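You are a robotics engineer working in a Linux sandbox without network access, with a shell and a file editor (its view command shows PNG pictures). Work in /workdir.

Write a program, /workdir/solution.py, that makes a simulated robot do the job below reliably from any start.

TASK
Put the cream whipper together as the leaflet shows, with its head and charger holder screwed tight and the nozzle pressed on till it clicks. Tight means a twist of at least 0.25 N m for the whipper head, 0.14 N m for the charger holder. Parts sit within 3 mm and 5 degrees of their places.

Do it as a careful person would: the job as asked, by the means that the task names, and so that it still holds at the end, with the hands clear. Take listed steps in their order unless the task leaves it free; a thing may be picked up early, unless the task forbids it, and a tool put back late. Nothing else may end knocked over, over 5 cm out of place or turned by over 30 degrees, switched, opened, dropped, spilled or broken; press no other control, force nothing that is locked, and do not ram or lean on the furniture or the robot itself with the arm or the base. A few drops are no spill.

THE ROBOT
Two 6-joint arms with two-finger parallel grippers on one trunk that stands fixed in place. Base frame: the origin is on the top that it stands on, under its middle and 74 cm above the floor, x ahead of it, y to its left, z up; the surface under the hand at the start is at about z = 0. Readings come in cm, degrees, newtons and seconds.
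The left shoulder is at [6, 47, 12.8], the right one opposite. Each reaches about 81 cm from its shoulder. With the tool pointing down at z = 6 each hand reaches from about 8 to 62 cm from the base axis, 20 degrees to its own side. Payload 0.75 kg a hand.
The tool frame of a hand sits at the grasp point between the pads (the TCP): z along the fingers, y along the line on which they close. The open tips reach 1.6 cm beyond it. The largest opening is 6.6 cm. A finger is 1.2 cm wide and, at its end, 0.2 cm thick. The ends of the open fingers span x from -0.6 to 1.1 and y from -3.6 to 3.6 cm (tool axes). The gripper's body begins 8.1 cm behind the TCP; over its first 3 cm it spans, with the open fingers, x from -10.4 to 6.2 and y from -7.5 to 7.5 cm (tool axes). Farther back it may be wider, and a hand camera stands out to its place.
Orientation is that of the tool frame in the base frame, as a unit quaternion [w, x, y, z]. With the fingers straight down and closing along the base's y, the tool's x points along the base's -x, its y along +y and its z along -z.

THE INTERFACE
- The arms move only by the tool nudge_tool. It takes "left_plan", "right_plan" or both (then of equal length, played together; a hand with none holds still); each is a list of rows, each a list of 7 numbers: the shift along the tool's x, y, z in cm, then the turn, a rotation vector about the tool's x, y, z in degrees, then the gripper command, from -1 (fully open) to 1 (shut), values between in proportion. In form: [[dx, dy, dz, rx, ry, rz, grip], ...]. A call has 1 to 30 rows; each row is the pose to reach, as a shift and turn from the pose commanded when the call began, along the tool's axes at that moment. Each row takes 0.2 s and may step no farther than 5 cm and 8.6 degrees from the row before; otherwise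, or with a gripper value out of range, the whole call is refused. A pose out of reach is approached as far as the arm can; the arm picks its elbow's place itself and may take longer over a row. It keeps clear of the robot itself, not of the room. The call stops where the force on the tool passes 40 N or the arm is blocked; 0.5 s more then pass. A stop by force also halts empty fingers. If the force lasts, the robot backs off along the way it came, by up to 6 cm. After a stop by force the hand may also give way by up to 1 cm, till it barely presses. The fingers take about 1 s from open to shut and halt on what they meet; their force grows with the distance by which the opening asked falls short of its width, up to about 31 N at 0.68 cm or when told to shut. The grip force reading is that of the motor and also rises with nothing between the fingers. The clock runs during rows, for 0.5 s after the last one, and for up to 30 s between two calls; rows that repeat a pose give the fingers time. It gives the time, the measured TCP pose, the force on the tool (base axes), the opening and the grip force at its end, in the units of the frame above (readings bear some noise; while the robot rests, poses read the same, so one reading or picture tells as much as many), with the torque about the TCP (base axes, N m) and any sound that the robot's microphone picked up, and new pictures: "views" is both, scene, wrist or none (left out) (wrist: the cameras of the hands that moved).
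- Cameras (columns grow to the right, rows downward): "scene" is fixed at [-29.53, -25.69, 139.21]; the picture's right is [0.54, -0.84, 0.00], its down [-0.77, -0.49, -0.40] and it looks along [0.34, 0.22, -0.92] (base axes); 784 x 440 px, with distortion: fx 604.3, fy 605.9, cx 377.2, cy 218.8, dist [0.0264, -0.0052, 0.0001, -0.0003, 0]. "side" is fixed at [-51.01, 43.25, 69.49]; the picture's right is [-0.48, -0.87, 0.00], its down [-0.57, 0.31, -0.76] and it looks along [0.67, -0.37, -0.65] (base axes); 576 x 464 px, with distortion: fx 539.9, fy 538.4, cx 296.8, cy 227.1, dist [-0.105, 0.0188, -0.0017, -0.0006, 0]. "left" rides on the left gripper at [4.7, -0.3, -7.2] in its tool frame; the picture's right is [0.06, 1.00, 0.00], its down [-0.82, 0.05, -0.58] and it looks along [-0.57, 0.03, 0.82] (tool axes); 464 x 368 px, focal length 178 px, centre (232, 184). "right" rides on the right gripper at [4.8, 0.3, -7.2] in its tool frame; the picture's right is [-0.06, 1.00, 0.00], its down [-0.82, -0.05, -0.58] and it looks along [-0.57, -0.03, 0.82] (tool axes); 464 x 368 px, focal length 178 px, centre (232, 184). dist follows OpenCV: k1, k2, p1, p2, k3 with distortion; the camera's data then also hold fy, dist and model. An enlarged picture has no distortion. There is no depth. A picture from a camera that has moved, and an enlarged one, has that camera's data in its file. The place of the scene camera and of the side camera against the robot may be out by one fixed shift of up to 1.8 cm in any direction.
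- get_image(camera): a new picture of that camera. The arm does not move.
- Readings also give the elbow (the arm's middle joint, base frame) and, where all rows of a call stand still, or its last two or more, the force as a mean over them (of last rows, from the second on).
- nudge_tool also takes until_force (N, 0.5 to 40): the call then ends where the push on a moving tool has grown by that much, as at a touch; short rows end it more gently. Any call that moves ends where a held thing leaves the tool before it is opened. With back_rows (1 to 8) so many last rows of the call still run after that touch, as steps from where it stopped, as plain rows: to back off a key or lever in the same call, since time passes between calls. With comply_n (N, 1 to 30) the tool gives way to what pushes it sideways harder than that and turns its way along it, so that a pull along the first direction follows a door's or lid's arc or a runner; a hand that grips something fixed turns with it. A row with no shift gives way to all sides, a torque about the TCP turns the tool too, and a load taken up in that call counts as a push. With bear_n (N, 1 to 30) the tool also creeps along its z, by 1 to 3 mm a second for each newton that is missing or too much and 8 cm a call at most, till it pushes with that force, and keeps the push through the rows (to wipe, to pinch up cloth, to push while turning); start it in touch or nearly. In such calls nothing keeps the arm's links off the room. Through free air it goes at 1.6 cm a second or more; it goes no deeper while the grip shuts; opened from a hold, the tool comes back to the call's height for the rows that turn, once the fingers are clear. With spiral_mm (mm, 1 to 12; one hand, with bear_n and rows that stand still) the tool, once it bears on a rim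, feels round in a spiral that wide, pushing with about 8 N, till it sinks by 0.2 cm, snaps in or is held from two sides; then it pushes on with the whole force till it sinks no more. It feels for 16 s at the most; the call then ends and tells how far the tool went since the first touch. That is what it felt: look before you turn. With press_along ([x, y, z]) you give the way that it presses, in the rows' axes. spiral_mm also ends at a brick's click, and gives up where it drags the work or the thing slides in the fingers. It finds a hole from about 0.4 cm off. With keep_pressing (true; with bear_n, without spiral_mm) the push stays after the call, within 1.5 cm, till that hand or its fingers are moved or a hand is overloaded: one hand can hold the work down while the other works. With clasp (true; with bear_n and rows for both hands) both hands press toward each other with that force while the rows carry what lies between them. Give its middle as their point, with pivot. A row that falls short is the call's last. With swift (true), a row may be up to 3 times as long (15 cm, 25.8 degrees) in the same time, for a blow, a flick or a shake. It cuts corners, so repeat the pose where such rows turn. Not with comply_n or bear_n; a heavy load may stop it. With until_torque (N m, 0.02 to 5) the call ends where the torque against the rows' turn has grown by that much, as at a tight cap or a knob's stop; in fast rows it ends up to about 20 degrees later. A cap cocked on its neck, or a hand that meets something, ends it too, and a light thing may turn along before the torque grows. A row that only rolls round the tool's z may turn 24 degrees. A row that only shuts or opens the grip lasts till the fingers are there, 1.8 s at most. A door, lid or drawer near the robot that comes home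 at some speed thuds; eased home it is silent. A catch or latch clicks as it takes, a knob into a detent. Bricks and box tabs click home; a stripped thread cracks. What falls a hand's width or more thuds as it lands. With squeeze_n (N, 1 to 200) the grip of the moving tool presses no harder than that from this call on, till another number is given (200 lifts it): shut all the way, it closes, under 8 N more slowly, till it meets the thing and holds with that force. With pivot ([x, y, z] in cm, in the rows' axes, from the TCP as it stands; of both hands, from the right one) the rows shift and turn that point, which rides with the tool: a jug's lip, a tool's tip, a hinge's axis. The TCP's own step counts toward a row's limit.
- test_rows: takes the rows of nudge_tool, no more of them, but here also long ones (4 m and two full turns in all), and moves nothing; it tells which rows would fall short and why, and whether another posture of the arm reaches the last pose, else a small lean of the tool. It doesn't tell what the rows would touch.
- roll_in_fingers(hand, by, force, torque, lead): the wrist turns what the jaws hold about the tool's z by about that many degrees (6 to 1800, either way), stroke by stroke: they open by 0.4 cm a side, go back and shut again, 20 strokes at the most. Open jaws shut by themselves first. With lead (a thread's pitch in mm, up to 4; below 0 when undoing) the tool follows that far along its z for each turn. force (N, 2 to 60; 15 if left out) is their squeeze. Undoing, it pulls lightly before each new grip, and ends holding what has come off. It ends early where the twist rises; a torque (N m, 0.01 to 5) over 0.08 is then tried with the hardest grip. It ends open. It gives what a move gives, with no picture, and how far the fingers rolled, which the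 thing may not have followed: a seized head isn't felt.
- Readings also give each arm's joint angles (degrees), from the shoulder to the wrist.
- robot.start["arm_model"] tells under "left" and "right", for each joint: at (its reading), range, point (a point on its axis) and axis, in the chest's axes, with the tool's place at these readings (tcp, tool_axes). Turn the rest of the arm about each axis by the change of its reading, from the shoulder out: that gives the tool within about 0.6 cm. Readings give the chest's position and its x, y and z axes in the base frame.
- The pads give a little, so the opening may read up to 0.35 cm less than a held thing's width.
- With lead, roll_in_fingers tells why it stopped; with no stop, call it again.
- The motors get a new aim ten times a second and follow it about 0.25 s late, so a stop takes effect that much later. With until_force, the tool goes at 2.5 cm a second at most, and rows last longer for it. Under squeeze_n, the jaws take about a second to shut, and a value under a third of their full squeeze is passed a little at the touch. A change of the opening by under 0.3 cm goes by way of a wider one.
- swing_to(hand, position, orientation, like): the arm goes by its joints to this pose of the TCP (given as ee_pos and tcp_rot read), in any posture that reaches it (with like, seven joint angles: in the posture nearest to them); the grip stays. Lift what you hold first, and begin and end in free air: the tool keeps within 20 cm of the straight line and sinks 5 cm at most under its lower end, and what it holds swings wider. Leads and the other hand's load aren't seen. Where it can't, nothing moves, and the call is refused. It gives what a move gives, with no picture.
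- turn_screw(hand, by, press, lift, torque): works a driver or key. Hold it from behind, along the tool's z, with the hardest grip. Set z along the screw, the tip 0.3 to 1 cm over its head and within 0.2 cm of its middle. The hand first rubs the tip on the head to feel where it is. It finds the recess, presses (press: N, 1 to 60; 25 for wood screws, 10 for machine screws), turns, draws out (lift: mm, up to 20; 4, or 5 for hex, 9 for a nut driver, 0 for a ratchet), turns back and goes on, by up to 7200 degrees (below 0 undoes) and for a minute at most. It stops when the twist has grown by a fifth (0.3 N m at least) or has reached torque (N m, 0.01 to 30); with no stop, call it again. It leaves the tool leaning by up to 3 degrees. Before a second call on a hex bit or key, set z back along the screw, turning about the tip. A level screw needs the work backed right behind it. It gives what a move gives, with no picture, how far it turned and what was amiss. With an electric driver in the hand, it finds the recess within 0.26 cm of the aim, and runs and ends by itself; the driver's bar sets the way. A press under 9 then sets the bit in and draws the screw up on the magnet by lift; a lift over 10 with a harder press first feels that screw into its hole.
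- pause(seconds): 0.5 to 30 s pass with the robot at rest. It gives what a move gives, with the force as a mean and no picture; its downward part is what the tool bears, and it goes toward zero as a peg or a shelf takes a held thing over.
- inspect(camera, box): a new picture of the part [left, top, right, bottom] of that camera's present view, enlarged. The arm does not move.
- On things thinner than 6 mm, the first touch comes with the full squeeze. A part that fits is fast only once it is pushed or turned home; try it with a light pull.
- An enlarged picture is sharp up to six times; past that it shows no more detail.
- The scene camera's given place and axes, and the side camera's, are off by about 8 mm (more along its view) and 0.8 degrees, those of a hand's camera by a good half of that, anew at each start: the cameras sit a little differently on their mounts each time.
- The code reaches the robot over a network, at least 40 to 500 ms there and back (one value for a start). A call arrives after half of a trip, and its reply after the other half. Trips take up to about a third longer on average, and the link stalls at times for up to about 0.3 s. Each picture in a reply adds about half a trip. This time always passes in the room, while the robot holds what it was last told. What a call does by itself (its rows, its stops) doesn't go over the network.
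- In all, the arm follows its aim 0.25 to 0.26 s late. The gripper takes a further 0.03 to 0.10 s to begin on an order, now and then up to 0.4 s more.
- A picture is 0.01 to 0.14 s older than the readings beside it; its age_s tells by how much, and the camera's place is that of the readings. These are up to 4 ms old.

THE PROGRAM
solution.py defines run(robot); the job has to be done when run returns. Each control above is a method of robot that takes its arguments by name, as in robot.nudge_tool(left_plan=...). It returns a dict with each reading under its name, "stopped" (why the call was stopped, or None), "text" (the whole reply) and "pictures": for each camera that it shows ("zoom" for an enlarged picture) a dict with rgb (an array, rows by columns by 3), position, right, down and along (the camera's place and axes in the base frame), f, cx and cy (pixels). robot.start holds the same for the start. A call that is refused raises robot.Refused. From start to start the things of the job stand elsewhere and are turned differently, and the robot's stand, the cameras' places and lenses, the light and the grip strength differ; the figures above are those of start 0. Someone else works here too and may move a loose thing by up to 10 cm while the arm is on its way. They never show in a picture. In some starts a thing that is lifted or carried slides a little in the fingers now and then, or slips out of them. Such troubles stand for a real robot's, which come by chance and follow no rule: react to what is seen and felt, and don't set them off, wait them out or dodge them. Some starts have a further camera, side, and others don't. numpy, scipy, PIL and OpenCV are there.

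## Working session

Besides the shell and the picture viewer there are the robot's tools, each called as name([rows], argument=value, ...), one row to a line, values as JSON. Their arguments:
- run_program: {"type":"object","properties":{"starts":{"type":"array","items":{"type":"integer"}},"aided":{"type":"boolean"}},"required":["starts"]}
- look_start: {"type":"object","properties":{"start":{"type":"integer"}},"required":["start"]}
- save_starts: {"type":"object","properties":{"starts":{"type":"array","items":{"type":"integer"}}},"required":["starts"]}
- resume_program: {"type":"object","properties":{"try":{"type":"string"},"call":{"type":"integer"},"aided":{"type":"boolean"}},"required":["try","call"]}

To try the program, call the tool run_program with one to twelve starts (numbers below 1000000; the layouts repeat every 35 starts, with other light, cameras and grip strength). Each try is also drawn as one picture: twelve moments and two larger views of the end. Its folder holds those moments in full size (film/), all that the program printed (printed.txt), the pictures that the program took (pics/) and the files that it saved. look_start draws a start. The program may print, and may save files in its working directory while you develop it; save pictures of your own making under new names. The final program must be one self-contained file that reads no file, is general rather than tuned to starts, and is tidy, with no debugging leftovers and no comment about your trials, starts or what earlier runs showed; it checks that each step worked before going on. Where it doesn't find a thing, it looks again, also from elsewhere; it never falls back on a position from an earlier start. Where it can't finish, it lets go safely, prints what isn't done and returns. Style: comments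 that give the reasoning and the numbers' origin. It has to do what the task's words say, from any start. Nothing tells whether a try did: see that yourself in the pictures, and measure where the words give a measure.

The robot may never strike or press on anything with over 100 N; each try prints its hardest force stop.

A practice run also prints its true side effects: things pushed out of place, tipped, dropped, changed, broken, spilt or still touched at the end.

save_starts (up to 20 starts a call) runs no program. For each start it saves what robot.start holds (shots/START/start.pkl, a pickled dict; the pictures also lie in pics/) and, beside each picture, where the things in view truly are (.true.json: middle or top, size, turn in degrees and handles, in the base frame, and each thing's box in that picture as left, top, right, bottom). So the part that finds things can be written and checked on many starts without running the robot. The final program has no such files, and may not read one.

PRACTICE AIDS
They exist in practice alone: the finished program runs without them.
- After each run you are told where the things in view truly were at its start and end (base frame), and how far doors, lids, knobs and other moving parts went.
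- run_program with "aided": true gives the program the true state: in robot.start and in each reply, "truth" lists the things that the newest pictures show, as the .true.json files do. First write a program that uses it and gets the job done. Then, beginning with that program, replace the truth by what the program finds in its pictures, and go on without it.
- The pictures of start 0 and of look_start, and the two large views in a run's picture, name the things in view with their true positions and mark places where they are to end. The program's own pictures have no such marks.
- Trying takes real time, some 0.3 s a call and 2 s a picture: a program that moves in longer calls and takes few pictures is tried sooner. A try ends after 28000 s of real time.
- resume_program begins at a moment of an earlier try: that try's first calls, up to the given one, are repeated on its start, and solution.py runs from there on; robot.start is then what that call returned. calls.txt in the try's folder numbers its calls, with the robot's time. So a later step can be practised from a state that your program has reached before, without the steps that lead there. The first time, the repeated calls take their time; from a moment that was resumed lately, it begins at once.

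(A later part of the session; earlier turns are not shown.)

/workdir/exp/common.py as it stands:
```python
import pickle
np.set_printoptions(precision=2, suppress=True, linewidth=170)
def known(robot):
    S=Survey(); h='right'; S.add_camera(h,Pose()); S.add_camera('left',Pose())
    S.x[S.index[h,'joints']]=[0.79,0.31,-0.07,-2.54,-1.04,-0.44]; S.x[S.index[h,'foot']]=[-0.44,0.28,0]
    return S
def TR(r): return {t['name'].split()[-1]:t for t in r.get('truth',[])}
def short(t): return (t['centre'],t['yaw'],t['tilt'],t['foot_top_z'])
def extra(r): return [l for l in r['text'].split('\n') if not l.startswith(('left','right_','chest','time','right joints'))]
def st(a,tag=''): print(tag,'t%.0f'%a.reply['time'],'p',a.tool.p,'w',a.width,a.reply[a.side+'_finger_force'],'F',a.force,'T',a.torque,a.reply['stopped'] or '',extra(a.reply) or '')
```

```bash
cd /workdir && ls -la . src exp && cat mk.sh && wc -l src/*.py
```

```text
.:
total 264
drwxr-xr-x  9 agent agent  4096 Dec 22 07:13 .
drwxr-xr-x 22 root  root   4096 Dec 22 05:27 ..
-rw-r--r--  1 agent agent 29448 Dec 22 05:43 cal6.pkl
-rw-r--r--  1 agent agent 35481 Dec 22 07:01 cams.pkl
-rw-r--r--  1 agent agent  2099 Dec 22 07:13 dv.py
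drwxr-xr-x  2 agent agent  4096 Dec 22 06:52 exp
-rwxr-xr-x  1 agent agent   141 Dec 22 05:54 mk.sh
-rw-r--r--  1 agent agent   736 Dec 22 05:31 mont.py
drwxr-xr-x  2 agent agent  4096 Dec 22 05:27 pics
drwxr-xr-x 40 agent agent  4096 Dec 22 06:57 runs
drwxr-xr-x 22 agent agent  4096 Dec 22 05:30 shots
-rw-r--r--  1 agent agent 37372 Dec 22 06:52 solution.py
drwxr-xr-x  2 agent agent  4096 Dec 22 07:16 src
drwxr-xr-x  3 agent agent  4096 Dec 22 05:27 start0
-rw-r--r--  1 agent agent   598 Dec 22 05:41 t1.py
-rw-r--r--  1 agent agent  1931 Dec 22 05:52 t10.py
-rw-r--r--  1 agent agent   806 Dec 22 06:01 t11.py
-rw-r--r--  1 agent agent   487 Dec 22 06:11 t12.py
-rw-r--r--  1 agent agent  1420 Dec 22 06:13 t13.py
-rw-r--r--  1 agent agent   923 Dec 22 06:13 t14.py
-rw-r--r--  1 agent agent   564 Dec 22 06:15 t15.py
-rw-r--r--  1 agent agent   458 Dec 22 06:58 t16.py
-rw-r--r--  1 agent agent  1892 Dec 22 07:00 t17.py
-rw-r--r--  1 agent agent  1086 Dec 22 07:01 t18.py
-rw-r--r--  1 agent agent  1149 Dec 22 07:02 t19.py
-rw-r--r--  1 agent agent  2914 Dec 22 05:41 t2.py
-rw-r--r--  1 agent agent   502 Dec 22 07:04 t20.py
-rw-r--r--  1 agent agent  2255 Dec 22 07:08 t21.py
-rw-r--r--  1 agent agent   534 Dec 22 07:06 t22.py
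-rw-r--r--  1 agent agent  1002 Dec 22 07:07 t23.py
-rw-r--r--  1 agent agent  1628 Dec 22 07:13 t24.py
-rw-r--r--  1 agent agent  3405 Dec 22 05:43 t3.py
-rw-r--r--  1 agent agent   340 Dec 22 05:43 t4.py
-rw-r--r--  1 agent agent  1636 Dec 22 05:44 t5.py
-rw-r--r--  1 agent agent  3537 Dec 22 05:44 t6.py
-rw-r--r--  1 agent agent  1549 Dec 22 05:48 t7.py
-rw-r--r--  1 agent agent  2196 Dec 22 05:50 t8.py
-rw-r--r--  1 agent agent   555 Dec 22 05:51 t9.py
-rw-r--r--  1 agent agent   526 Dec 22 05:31 tr.py
drwxr-xr-x  2 agent agent  4096 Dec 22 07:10 v

exp:
total 68
drwxr-xr-x 2 agent agent 4096 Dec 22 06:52 .
drwxr-xr-x 9 agent agent 4096 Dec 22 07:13 ..
-rw-r--r-- 1 agent agent 1834 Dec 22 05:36 base0.py
-rw-r--r-- 1 agent agent 1316 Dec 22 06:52 c1.py
-rw-r--r-- 1 agent agent  738 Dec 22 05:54 common.py
-rw-r--r-- 1 agent agent 1070 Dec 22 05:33 e1.py
-rw-r--r-- 1 agent agent 2030 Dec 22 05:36 e2.py
-rw-r--r-- 1 agent agent 1249 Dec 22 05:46 e3.py
-rw-r--r-- 1 agent agent 1007 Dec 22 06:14 eyes0.py
-rw-r--r-- 1 agent agent 1777 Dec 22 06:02 m1.py
-rw-r--r-- 1 agent agent  781 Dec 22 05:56 m2.py
-rw-r--r-- 1 agent agent  777 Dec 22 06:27 m3.py
-rw-r--r-- 1 agent agent 2782 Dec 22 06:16 m4.py
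-rw-r--r-- 1 agent agent 2395 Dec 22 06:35 m5.py
-rw-r--r-- 1 agent agent 1977 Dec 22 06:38 m6.py
-rw-r--r-- 1 agent agent 1730 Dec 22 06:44 m7.py
-rw-r--r-- 1 agent agent 1041 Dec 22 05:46 x_exp.py

src:
total 84
drwxr-xr-x 2 agent agent  4096 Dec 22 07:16 .
drwxr-xr-x 9 agent agent  4096 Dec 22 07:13 ..
-rw-r--r-- 1 agent agent  2149 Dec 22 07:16 a_math.py
-rw-r--r-- 1 agent agent 20391 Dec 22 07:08 b_vision.py
-rw-r--r-- 1 agent agent  8445 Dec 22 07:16 c_parts.py
-rw-r--r-- 1 agent agent  2232 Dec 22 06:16 d_kin.py
-rw-r--r-- 1 agent agent  6400 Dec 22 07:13 e_survey.py
-rw-r--r-- 1 agent agent 11469 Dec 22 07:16 f_arm.py
-rw-r--r-- 1 agent agent  2810 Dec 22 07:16 g_find.py
-rw-r--r-- 1 agent agent 11075 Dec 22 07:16 h_eyes.py
#!/bin/bash
cd /workdir
if [ $# -gt 0 ]; then cat src/[a-k]_*.py exp/common.py "$@" > solution.py; else cat src/[a-z]_*.py > solution.py; fi
   90 src/a_math.py
  371 src/b_vision.py
  131 src/c_parts.py
   47 src/d_kin.py
  134 src/e_survey.py
  220 src/f_arm.py
   60 src/g_find.py
  215 src/h_eyes.py
 1268 total
```

```bash
cd /workdir && cat src/a_math.py src/b_vision.py
```

```text
import copy
import heapq
from collections import namedtuple

import cv2
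import numpy as np
from scipy import ndimage
from scipy.linalg import block_diag
from scipy.optimize import least_squares
from scipy.spatial import ConvexHull
from scipy.spatial.transform import Rotation

UP = np.array([0.0, 0.0, 1.0])


# ---------------------------------------------------------------- poses (cm, degrees)

def vec(*v):
    return np.array(v, float)


def unit(v):
    return v / np.maximum(np.linalg.norm(v, axis=-1, keepdims=True), 1e-9)


def norm(v):
    return float(np.linalg.norm(v))


def turn(v):
    """Rotation matrix of a rotation vector in degrees."""
    return cv2.Rodrigues(np.radians(np.asarray(v, float)))[0]


def turn_of(R):
    return np.degrees(cv2.Rodrigues(R)[0].ravel())


def spin(angle):
    return turn([0, 0, angle])


def pitch(angle):
    return turn([0, angle, 0])


def between(a, b):
    """The shortest rotation that takes direction a to direction b."""
    axis = np.cross(unit(a), unit(b))
    return turn(unit(axis) * np.degrees(np.arctan2(norm(axis), unit(a) @ unit(b))))


def angle_between(a, b):
    return float(np.degrees(np.arccos(np.clip(unit(a) @ unit(b), -1, 1))))


def bearing(v):
    return float(np.degrees(np.arctan2(v[1], v[0])))


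def wrap(angle, period=360.0):
    return (angle + period / 2) % period - period / 2


class Pose:
    """A rigid placement; a @ b chains two of them, a(points) maps points."""

    def __init__(self, p=(0, 0, 0), R=np.eye(3)):
        self.p, self.R = np.array(p, float), np.array(R, float)

    def __matmul__(self, other):
        return Pose(self(other.p), self.R @ other.R)

    def __call__(self, points):
        return np.asarray(points, float) @ self.R.T + self.p

    def inv(self):
        return Pose(-self.R.T @ self.p, self.R.T)

    def moved(self, shift, rotation=(0, 0, 0)):
        """Shifted and turned about its own origin, both given in the outer axes."""
        return Pose(self.p + shift, turn(rotation) @ self.R)

    @property
    def axis(self):
        return self.R[:, 2]

    @property
    def yaw(self):
        return bearing(self.R[:, 0])


# ---------------------------------------------------------------- pictures and outlines

def grid(xs, ys):
    return np.stack(np.meshgrid(xs, ys, [0.0], indexing="ij"), -1).reshape(-1, 3)


TABLE = grid(np.arange(-4, 25), np.arange(-35, 36))  # between the arms' bases there is mostly bare table


class View:
    """A picture and its camera. Edges are sought in two channels: brightness and warmth (red against blue)."""

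    def __init__(self, picture, pose=None):
        self.rgb = picture["rgb"]
        self.h, self.w = self.rgb.shape[:2]
        axes = np.c_[picture["right"], picture["down"], picture["along"]]
        self.given = Pose(picture["position"], Rotation.from_matrix(axes).as_matrix())
        self.pose = pose or self.given
        self.f = vec(picture["f"], picture.get("fy", picture["f"]))
        self.centre = vec(picture["cx"], picture["cy"]) - 0.5  # array indices name pixel centres
        self.k = list(picture.get("dist", (0, 0)))[:2]
        self.covers = []  # (shape, pose) of what is known to stand in the way, such as the fingers
        self._slopes, self._tints = {}, None

    def pixels(self, points):
        q = self.pose.inv()(points)
        xy = q[..., :2] / np.maximum(q[..., 2:], 0.5)
        r2 = np.minimum((xy ** 2).sum(-1, keepdims=True), 1.0)
        return self.centre + self.f * xy * (1 + self.k[0] * r2 + self.k[1] * r2 ** 2)

    def rays(self, pixels):
        xy = raw = (np.asarray(pixels, float) - self.centre) / self.f
        for _ in range(4 if any(self.k) else 0):
            r2 = (xy ** 2).sum(-1, keepdims=True)
            xy = raw / (1 + self.k[0] * r2 + self.k[1] * r2 ** 2)
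        return np.concatenate([xy, np.ones_like(xy[..., :1])], -1) @ self.pose.R.T

    def on_level(self, pixels, z):
        """Where the pixels' rays meet the level plane at height z."""
        d = self.rays(pixels)
        return self.pose.p + d * ((z - self.pose.p[2]) / np.minimum(d[..., 2], -1e-3))[..., None]

    def scale(self, point):
        """Pixels per cm at a point."""
        return self.f[0] / max((point - self.pose.p) @ self.pose.axis, 1.0)

    def inside(self, uv, margin=2):
        return ((uv[..., 0] > margin) & (uv[..., 0] < self.w - 1 - margin)
                & (uv[..., 1] > margin) & (uv[..., 1] < self.h - 1 - margin))

    def sample(self, image, points):
        """The values of a picture-sized map where points (n, m, 3) show; NaN outside the picture."""
        uv = self.pixels(points).astype(np.float32)
        uv[(points - self.pose.p) @ self.pose.axis < 1] = -9
        return np.concatenate([cv2.remap(image, part[..., 0], part[..., 1], cv2.INTER_LINEAR, borderValue=np.nan)
                               for part in np.array_split(uv, len(uv) // 30000 + 1)])  # OpenCV's limit on rows

    def tint(self, name):
        """How much each pixel has a colour (0 to 1). Colours count from the table's, which cancels light and cast."""
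        if self._tints is None:
            rgb = np.log(cv2.GaussianBlur(self.rgb.astype(np.float32), (0, 0), 0.7) + 4)
            warm, light = rgb[..., 0] - rgb[..., 2], rgb.mean(2)
            w, l = (self.sample(image, TABLE[None])[0] for image in (warm, light))
            seen = np.isfinite(w)
            w, l = (w[seen], l[seen]) if seen.sum() > 100 else (warm[::4, ::4].ravel(), light[::4, ::4].ravel())
            table = (l > np.percentile(l, 85) - 0.5) & (w > np.percentile(w, 80) - 0.1)  # light and warm, unlike the floor
            warm, light = warm - np.median(w[table]), light - np.median(l[table])

            def ramp(x, zero, one):
                return np.clip((x - zero) / (one - zero), 0, 1)

            # Measured against the table (log of red over blue, log of brightness): gasket -1.1, -0.2; charger
            # 1.1, -0.9; block 0.5, -0.2; holder -0.25, -1.2; head -0.3, 0.45; nozzle -0.14, 0; bottle's mouth -0.2, -2.
            dark, blue = ramp(light, -0.35, -0.8), ramp(warm, -0.5, -0.8)
            self._tints = dict(blue=blue, gold=ramp(warm, 0.3, 0.8), dark=dark * ramp(warm, 0.4, 0.2),
                               wood=ramp(warm, 0.1, 0.3), pale=ramp(warm, -0.01, -0.14) * (1 - dark) * (1 - blue),
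                               paper=ramp(warm, -0.02, -0.08) * (1 - dark), table=ramp(np.abs(warm), 0.13, 0.07) * (1 - dark))
        return self._tints[name]

    def slopes(self, blur):
        """Gradients (brightness u, v, warmth u, v), scaled so that a step reads as its relative height."""
        if blur not in self._slopes:
            rgb = self.rgb.astype(np.float32)
            grey = cv2.GaussianBlur(rgb.mean(2), (0, 0), blur)
            floor = 0.25 * np.percentile(grey, 75) + 4  # keeps the grain of dark areas from counting
            warm = cv2.GaussianBlur(rgb[..., 0] - rgb[..., 2], (0, 0), blur) / (grey + floor)
            level = cv2.GaussianBlur(grey, (0, 0), 2 * blur + 1) + floor
            gain = 2.5 * np.hypot(blur, 0.8) / 8
            self._slopes[blur] = gain * np.dstack([
                cv2.Sobel(grey, -1, 1, 0) / level, cv2.Sobel(grey, -1, 0, 1) / level,
                cv2.Sobel(warm, -1, 1, 0), cv2.Sobel(warm, -1, 0, 1)])
        return self._slopes[blur]

    def edge_strength(self, uv, normal, cue, blur):
        """How well pixels uv (n, m, 2) show an edge with these normals (n, 2) and cues (n, 2)."""
        uv = uv.astype(np.float32)
        g = cv2.remap(self.slopes(blur), uv[..., 0], uv[..., 1], cv2.INTER_LINEAR)
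        nu, nv = normal[:, :1], normal[:, 1:]
        across = np.stack([g[..., 0] * nu + g[..., 1] * nv, g[..., 2] * nu + g[..., 3] * nv])
        along = np.stack([g[..., 1] * nu - g[..., 0] * nv, g[..., 3] * nu - g[..., 2] * nv])
        w = cue.T[:, :, None]
        signed = (w * across).sum(0) - np.abs((w * along).sum(0))
        either = np.hypot(*across) - np.hypot(*along)
        return np.maximum(np.where(cue.any(1)[:, None], signed, either), 0)


# What changes on crossing an edge outward, as weights on (brightness, warmth).
ANY, LIGHTER, DARKER = (0, 0), (1, 0), (-1, 0)
FROM_BLUE, TO_BLUE, FROM_GOLD, FROM_WHITE, FROM_GREY = (0, 0.7), (0, -0.7), (0, -0.8), (-0.6, 2), (1.5, 1.5)


class Shape:
    """A part as turned solids plus the marked edges that show well in a picture."""

    def __init__(self, solids, rings=(), lines=(), blocks=(), colour=None):
        # solid: (centre xy, closed profile [(r, z)] running outward, up and back in, cue or None, z range)
        # ring: (centre xy, r, z, cue); line: (start, end, outward, cue); block: (pose, half sizes)
        self.solids = [(vec(*c, 0), np.array(p, float), cue, span) for c, p, cue, span in solids]
        # colour: (tint, points that have it, points that have not), in a frame whose x points toward the camera
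        self.rings, self.lines, self.blocks, self.colour = rings, lines, blocks, colour
        self.round = not lines
        self.height = max([p[:, 1].max() for _, p, _, _ in self.solids], default=0.0)
        self.radius = max([p[:, 0].max() + norm(c) for c, p, _, _ in self.solids], default=1.0)
        self.middle = vec(0, 0, self.height / 2)
        self.sections = []
        for _, profile, _, _ in self.solids:  # cross-sections at 0.2 mm, shaved so that an edge can't hide itself
            both = np.r_[profile, profile[::-1] * (-1, 1)]
            mask = np.zeros((int(self.height * 50) + 10, 400), np.uint8)
            cv2.fillPoly(mask, [np.int32(np.round(both * 50)) + (200, 5)], 1)
            self.sections.append(cv2.erode(mask, np.ones((3, 3), np.uint8))[:, 200:] > 0)

    def contains(self, q):
        hit = np.zeros(q.shape[:-1], bool)
        for (c, _, _, _), section in zip(self.solids, self.sections):
            i = np.clip(np.round(q[..., 2] * 50).astype(int) + 5, 0, len(section) - 1)
            j = np.minimum(np.round(np.hypot(q[..., 0] - c[0], q[..., 1] - c[1]) * 50).astype(int), 199)
            hit |= section[i, j]
        for pose, half in self.blocks:
            hit |= (np.abs(pose.inv()(q)) < np.array(half) - 0.03).all(-1)
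        return hit

    def hides(self, points, eye):
        """Which points (own frame) this shape hides from the eye."""
        d = unit(eye - points)
        reach = np.hypot(self.radius, self.height / 2) + 1.5
        start = np.maximum(((self.middle - points) * d).sum(1) - reach, 0.06)
        t = start[:, None] + 2 * reach * np.linspace(0, 1, 70) ** 1.5
        return self.contains(points[:, None] + t[..., None] * d[:, None]).any(1)

    def outline(self, eye, step):
        """Rows (point, tangent, outward, cue, edge number) of the edges seen from the eye, in the own frame."""
        rows = []

        def add(points, tangent, outward, cue, number):
            n = len(points)
            rows.append(np.c_[points, np.broadcast_to(tangent, (n, 3)), np.broadcast_to(outward, (n, 3)),
                              np.broadcast_to(cue, (n, 2)), np.full(n, number)])

        def circle(r):
            a = np.linspace(0, 2 * np.pi, max(10, int(2 * np.pi * r / step)), endpoint=False)
            return np.c_[np.cos(a), np.sin(a), 0 * a], np.c_[-np.sin(a), np.cos(a), 0 * a]

        def spaced(a, b):
            n = max(1, int(round(norm(b - a) / step)))
            return a + (b - a) * ((np.arange(n) + 0.5) / n)[:, None]

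        for number, (c, r, z, cue) in enumerate(self.rings):
            radial, tangent = circle(r)
            add(vec(*c, z) + r * radial, tangent, radial, cue, number)
        for number, (a, b, outward, cue) in enumerate(self.lines, 50):
            add(spaced(a, b), unit(b - a), outward, cue, number)
        for index, (c, profile, cue, span) in enumerate(self.solids):
            if cue is None:
                continue
            e = eye - c
            rho, phi = max(np.hypot(e[0], e[1]), 1e-6), np.arctan2(e[1], e[0])
            normals = unit(np.diff(profile, axis=0))[:, ::-1] * (1, -1)
            for i, ((r, z), (nr, nz)) in enumerate(zip(profile, normals)):
                r2, z2 = profile[i + 1]
                number = 100 * (index + 1) + i
                if i and r > 0 and span[0] <= z <= span[1]:  # a corner is outline where one of its faces turns away
                    radial, tangent = circle(r)
                    mr, mz = normals[i - 1]
                    lean = radial @ e - r
                    keep = (mr * lean + mz * (e[2] - z)) * (nr * lean + nz * (e[2] - z)) < 0
                    if mr * nz - mz * nr > 0 and keep.any():
                        add((c + z * UP + r * radial)[keep], tangent[keep],
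                            ((nr + mr) * radial + (nz + mz) * UP)[keep], cue, number)
                cosine = (nr * r + nz * (z - e[2])) / (nr * rho) if nr > 0.05 else 2
                if abs(cosine) < 1 and span[0] <= min(z, z2) and max(z, z2) <= span[1]:
                    for a in (phi + np.arccos(cosine), phi - np.arccos(cosine)):  # the two grazing lines of a cone
                        radial = vec(np.cos(a), np.sin(a), 0)
                        p, q = c + r * radial + z * UP, c + r2 * radial + z2 * UP
                        add(spaced(p, q), unit(q - p), nr * radial + nz * UP, cue, number + 50)
        rows = np.concatenate(rows) if rows else np.zeros((0, 12))
        return rows[~self.hides(rows[:, :3], eye)]


class Outline:
    """The edges of a placed shape that a view should show."""

    def __init__(self, view, shape, pose, others=(), spacing=4.0, clip=True):
        step = np.clip(spacing / view.scale(pose(shape.middle)), 0.06, 0.7)
        rows = shape.outline(pose.inv()(view.pose.p), step)
        self.total = max(len(rows), 1)
        points = pose(rows[:, :3])
        keep = (points - view.pose.p) @ view.pose.axis > 1
        for other, place in [*others, *view.covers]:
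            keep &= ~other.hides(place.inv()(points), place.inv()(view.pose.p))
        uv = view.pixels(points)
        if clip:
            keep &= view.inside(uv)
        rows, self.points, self.uv = rows[keep], points[keep], uv[keep]
        self.local, self.cue, self.number = rows[:, :3], rows[:, 9:11], rows[:, 11].astype(int)
        tangent = view.pixels(self.points + 0.01 * rows[:, 3:6] @ pose.R.T) - self.uv
        outward = view.pixels(self.points + 0.01 * rows[:, 6:9] @ pose.R.T) - self.uv
        normal = unit(tangent[:, ::-1] * (1, -1))
        self.normal = normal * np.where((normal * outward).sum(1) < 0, -1, 1)[:, None]
        self.view = view

    def __len__(self):
        return len(self.uv)

    def offsets(self, reach):
        """For each point the distance (px, outward) to the likeliest edge within reach, and the trust in it."""
        blur = 0.8 if reach < 5 else 1.5
        t = np.arange(-1.5 * reach - 1, 1.5 * reach + 1.01, 0.5)
        s = self.view.edge_strength(self.uv[:, None] + t[:, None] * self.normal[:, None], self.normal, self.cue, blur)
        peak = np.zeros(s.shape, bool)
        peak[:, 1:-1] = (s[:, 1:-1] >= s[:, :-2]) & (s[:, 1:-1] > s[:, 2:])
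        merit = peak * s ** 2 / (s ** 2 + 0.12 ** 2)
        best = np.clip((merit * np.exp(-0.5 * (t / reach) ** 2)).argmax(1), 2, len(t) - 3)
        n = np.arange(len(s))
        left, mid, right = s[n, best - 2], s[n, best], s[n, best + 2]
        shift = np.clip(0.5 * (right - left) / np.maximum(2 * mid - left - right, 1e-6), -0.5, 0.5)
        return t[best] + shift, merit[n, best]

    def best_shift(self, reach, blur=1.5):
        """The shift in the picture (px) that lays the outline best on edges, and its merit (0 to 1)."""
        axis = np.arange(-reach, reach + 0.01, max(blur, reach / 45))
        shifts = np.stack(np.meshgrid(axis, axis), -1).reshape(-1, 2)
        pick = slice(None, None, max(1, len(self) // 120))
        s = self.view.edge_strength(self.uv[pick, None] + shifts, self.normal[pick], self.cue[pick], blur)
        merit = (s / (s + 0.1)).mean(0) * (1 - 0.1 * (shifts ** 2).sum(1) / reach ** 2)
        return shifts[merit.argmax()], float(merit.max())

    def sensitivity(self, origin):
        """Outward pixel motion per cm of shift and per degree of turn about the origin (n, 6)."""
        d = np.stack([((self.view.pixels(self.points + 0.01 * e) - self.uv) * self.normal).sum(1) / 0.01
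                      for e in np.eye(3)], 1)
        return np.c_[d, np.radians(np.cross(self.points - origin, d))]


def fit(view, shape, pose, loose, reach=0.0, others=(), origin=None, depths=(0,)):
    """Lay a shape on the picture's edges, starting from a guess.

    loose: how far the guess may be out (shifts in cm, then turns in degrees about the origin, in the outer axes).
    reach: pixels within which the outline is first sought as a whole, at each of the depths (cm farther away).
    """
    origin = shape.middle if origin is None else origin
    loose = np.asarray(loose, float)
    outline = Outline(view, shape, pose, others)
    if len(outline) < 8:
        return Fit(view, shape, pose, outline)
    moved, best = np.zeros(6), -1
    for depth in depths if reach else ():
        away = depth * unit(pose(origin) - view.pose.p)
        outline = Outline(view, shape, pose.moved(away), others)
        shift, merit = outline.best_shift(reach, 1.5 if view.scale(pose.p) * shape.radius > 15 else 0.8)
        if merit > best:
            J = outline.sensitivity(pose(origin))[:, :3]
            across = np.linalg.solve(J.T @ J + np.diag(loose[:3] ** -2.0) * 10, J.T @ (outline.normal @ shift))
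            moved[:3], best = away + across, merit
    pose = pose.moved(moved[:3])
    widest = np.clip(0.17 * view.scale(pose.p), 2.0, 8.0)
    for window in np.geomspace(widest, 1.5, 6):
        outline = Outline(view, shape, pose, others, spacing=np.clip(view.scale(pose.p) / 8, 1.5, 4))
        if len(outline) < 8:
            break
        gaps, trust = outline.offsets(window)
        J = outline.sensitivity(pose(origin))
        step = np.zeros(6)
        for _ in range(3):
            w = trust / (1 + ((gaps - J @ step) / (window / 2)) ** 2) * min(1, 60 / len(gaps)) / (window / 3) ** 2
            step = np.linalg.solve(J.T @ (w[:, None] * J) + np.diag(loose ** -2), J.T @ (w * gaps) - moved / loose ** 2)
        moved += step
        centre = pose(origin)
        pose = Pose(centre + step[:3], turn(step[3:]) @ pose.R) @ Pose(-origin)
    return Fit(view, shape, pose, Outline(view, shape, pose, others, spacing=np.clip(view.scale(pose.p) / 8, 1.5, 4)))


class Fit:
    """A fitted pose; merit is the share of its visible outline that lies on an edge, shown the share that is visible."""

    def __init__(self, view, shape, pose, outline):
        self.view, self.shape, self.pose, self.outline = view, shape, pose, outline
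        self.shown, self.merit = len(outline) / outline.total, 0.0
        if len(outline) >= 8:
            slack = 0.6 + 0.02 * view.scale(pose.p)  # the models are good to about 0.2 mm
            self.gaps, trust = outline.offsets(1.5 * slack)
            self.trust = trust / (1 + (self.gaps / slack) ** 4)
            self.merit = float(self.trust.mean())

    def evidence(self):
        """(S, b): the edges say S @ move = b for a small move of the shape about its middle, in units of the error."""
        middle = self.pose(self.shape.middle)
        scale = self.view.scale(middle)
        bias = 0.012 + 0.2 / scale  # cm by which an edge may be misplaced all round
        w = np.sqrt(self.trust * min(1, 30 / len(self.trust))) / (bias * scale)
        Q, S = np.linalg.qr(self.outline.sensitivity(middle) * w[:, None])
        ray = middle - self.view.pose.p
        doubt = np.diag([0.04 ** 2] * 3 + [(0.1 + np.degrees(bias / max(self.shape.height, self.shape.radius))) ** 2] * 3)
        doubt[:3, :3] += np.outer(ray, ray) * (0.003 + bias / self.shape.radius) ** 2  # size tells depth only roughly
        white = np.linalg.inv(np.linalg.cholesky(np.eye(6) + S @ doubt @ S.T))
        return white @ S, white @ Q.T @ (w * self.gaps)


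def colour_match(view, shape, spots, yaw=None):
    """For each spot, how much more of the shape's colour lies where it would stand than around it (up to 1)."""
    x = unit((view.pose.p - spots) * (1, 1, 0)) if yaw is None else np.broadcast_to(spin(yaw)[:, 0], spots.shape)
    frames = np.stack([x, np.cross(UP, x), 0 * x + UP], 1)
    tint, inner, outer = shape.colour

    def share(image, probes):  # what lies outside the picture counts against, once it is more than a third
        values = view.sample(image, spots[:, None] + probes @ frames)
        return np.nansum(values, 1) / np.maximum(np.isfinite(values).sum(1), 0.67 * len(probes))

    return share(view.tint(tint), inner) + share((1 - view.tint(tint)) * (0.4 + 0.6 * view.tint("table")), outer) - 1


def peaks(points, scores, apart, least, count):
    """Indices of the best scores whose points lie apart."""
    scores, found = scores.copy(), []
    while len(scores) and len(found) < count and scores.max() > least:
        found.append(int(scores.argmax()))
        scores[np.linalg.norm(points - points[found[-1]], axis=1) < apart] = -1
    return found


class Hull:
    """A convex solid. Distances are taken to its faces' planes, which errs on the safe side at edges."""

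    def __init__(self, corners):
        self.faces = np.unique(ConvexHull(corners).equations.round(6), axis=0)

    def distance(self, points):
        return (points @ self.faces[:, :3].T + self.faces[:, 3]).max(-1)

    def hides(self, points, eye):
        """Clips each line of sight against the faces; it is hidden if a piece is left."""
        far, near = points @ self.faces[:, :3].T + self.faces[:, 3] + 0.05, self.faces[:, :3] @ eye + self.faces[:, 3] + 0.05
        t = near / np.where(np.abs(near - far) < 1e-9, 1e-9, near - far)
        enter, leave = np.where(near > far, t, 0).max(1), np.where(near > far, 1, t).min(1)
        return np.maximum(enter, 0) < np.minimum(leave, 1)


class Balls:
    """A solid made of balls, given as rows (x, y, z, radius)."""

    def __init__(self, rows):
        self.centres, self.radii = rows[:, :3], rows[:, 3]

    def distance(self, points):
        return (np.linalg.norm(points[..., None, :] - self.centres, axis=-1) - self.radii).min(-1)

    def hides(self, points, eye):
        c, length = self.centres - eye, np.linalg.norm(points - eye, axis=1, keepdims=True)
        along = (points - eye) @ c.T / length
        return ((along > 0) & (along < length) & ((c ** 2).sum(1) - along ** 2 < self.radii ** 2)).any(1)
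```

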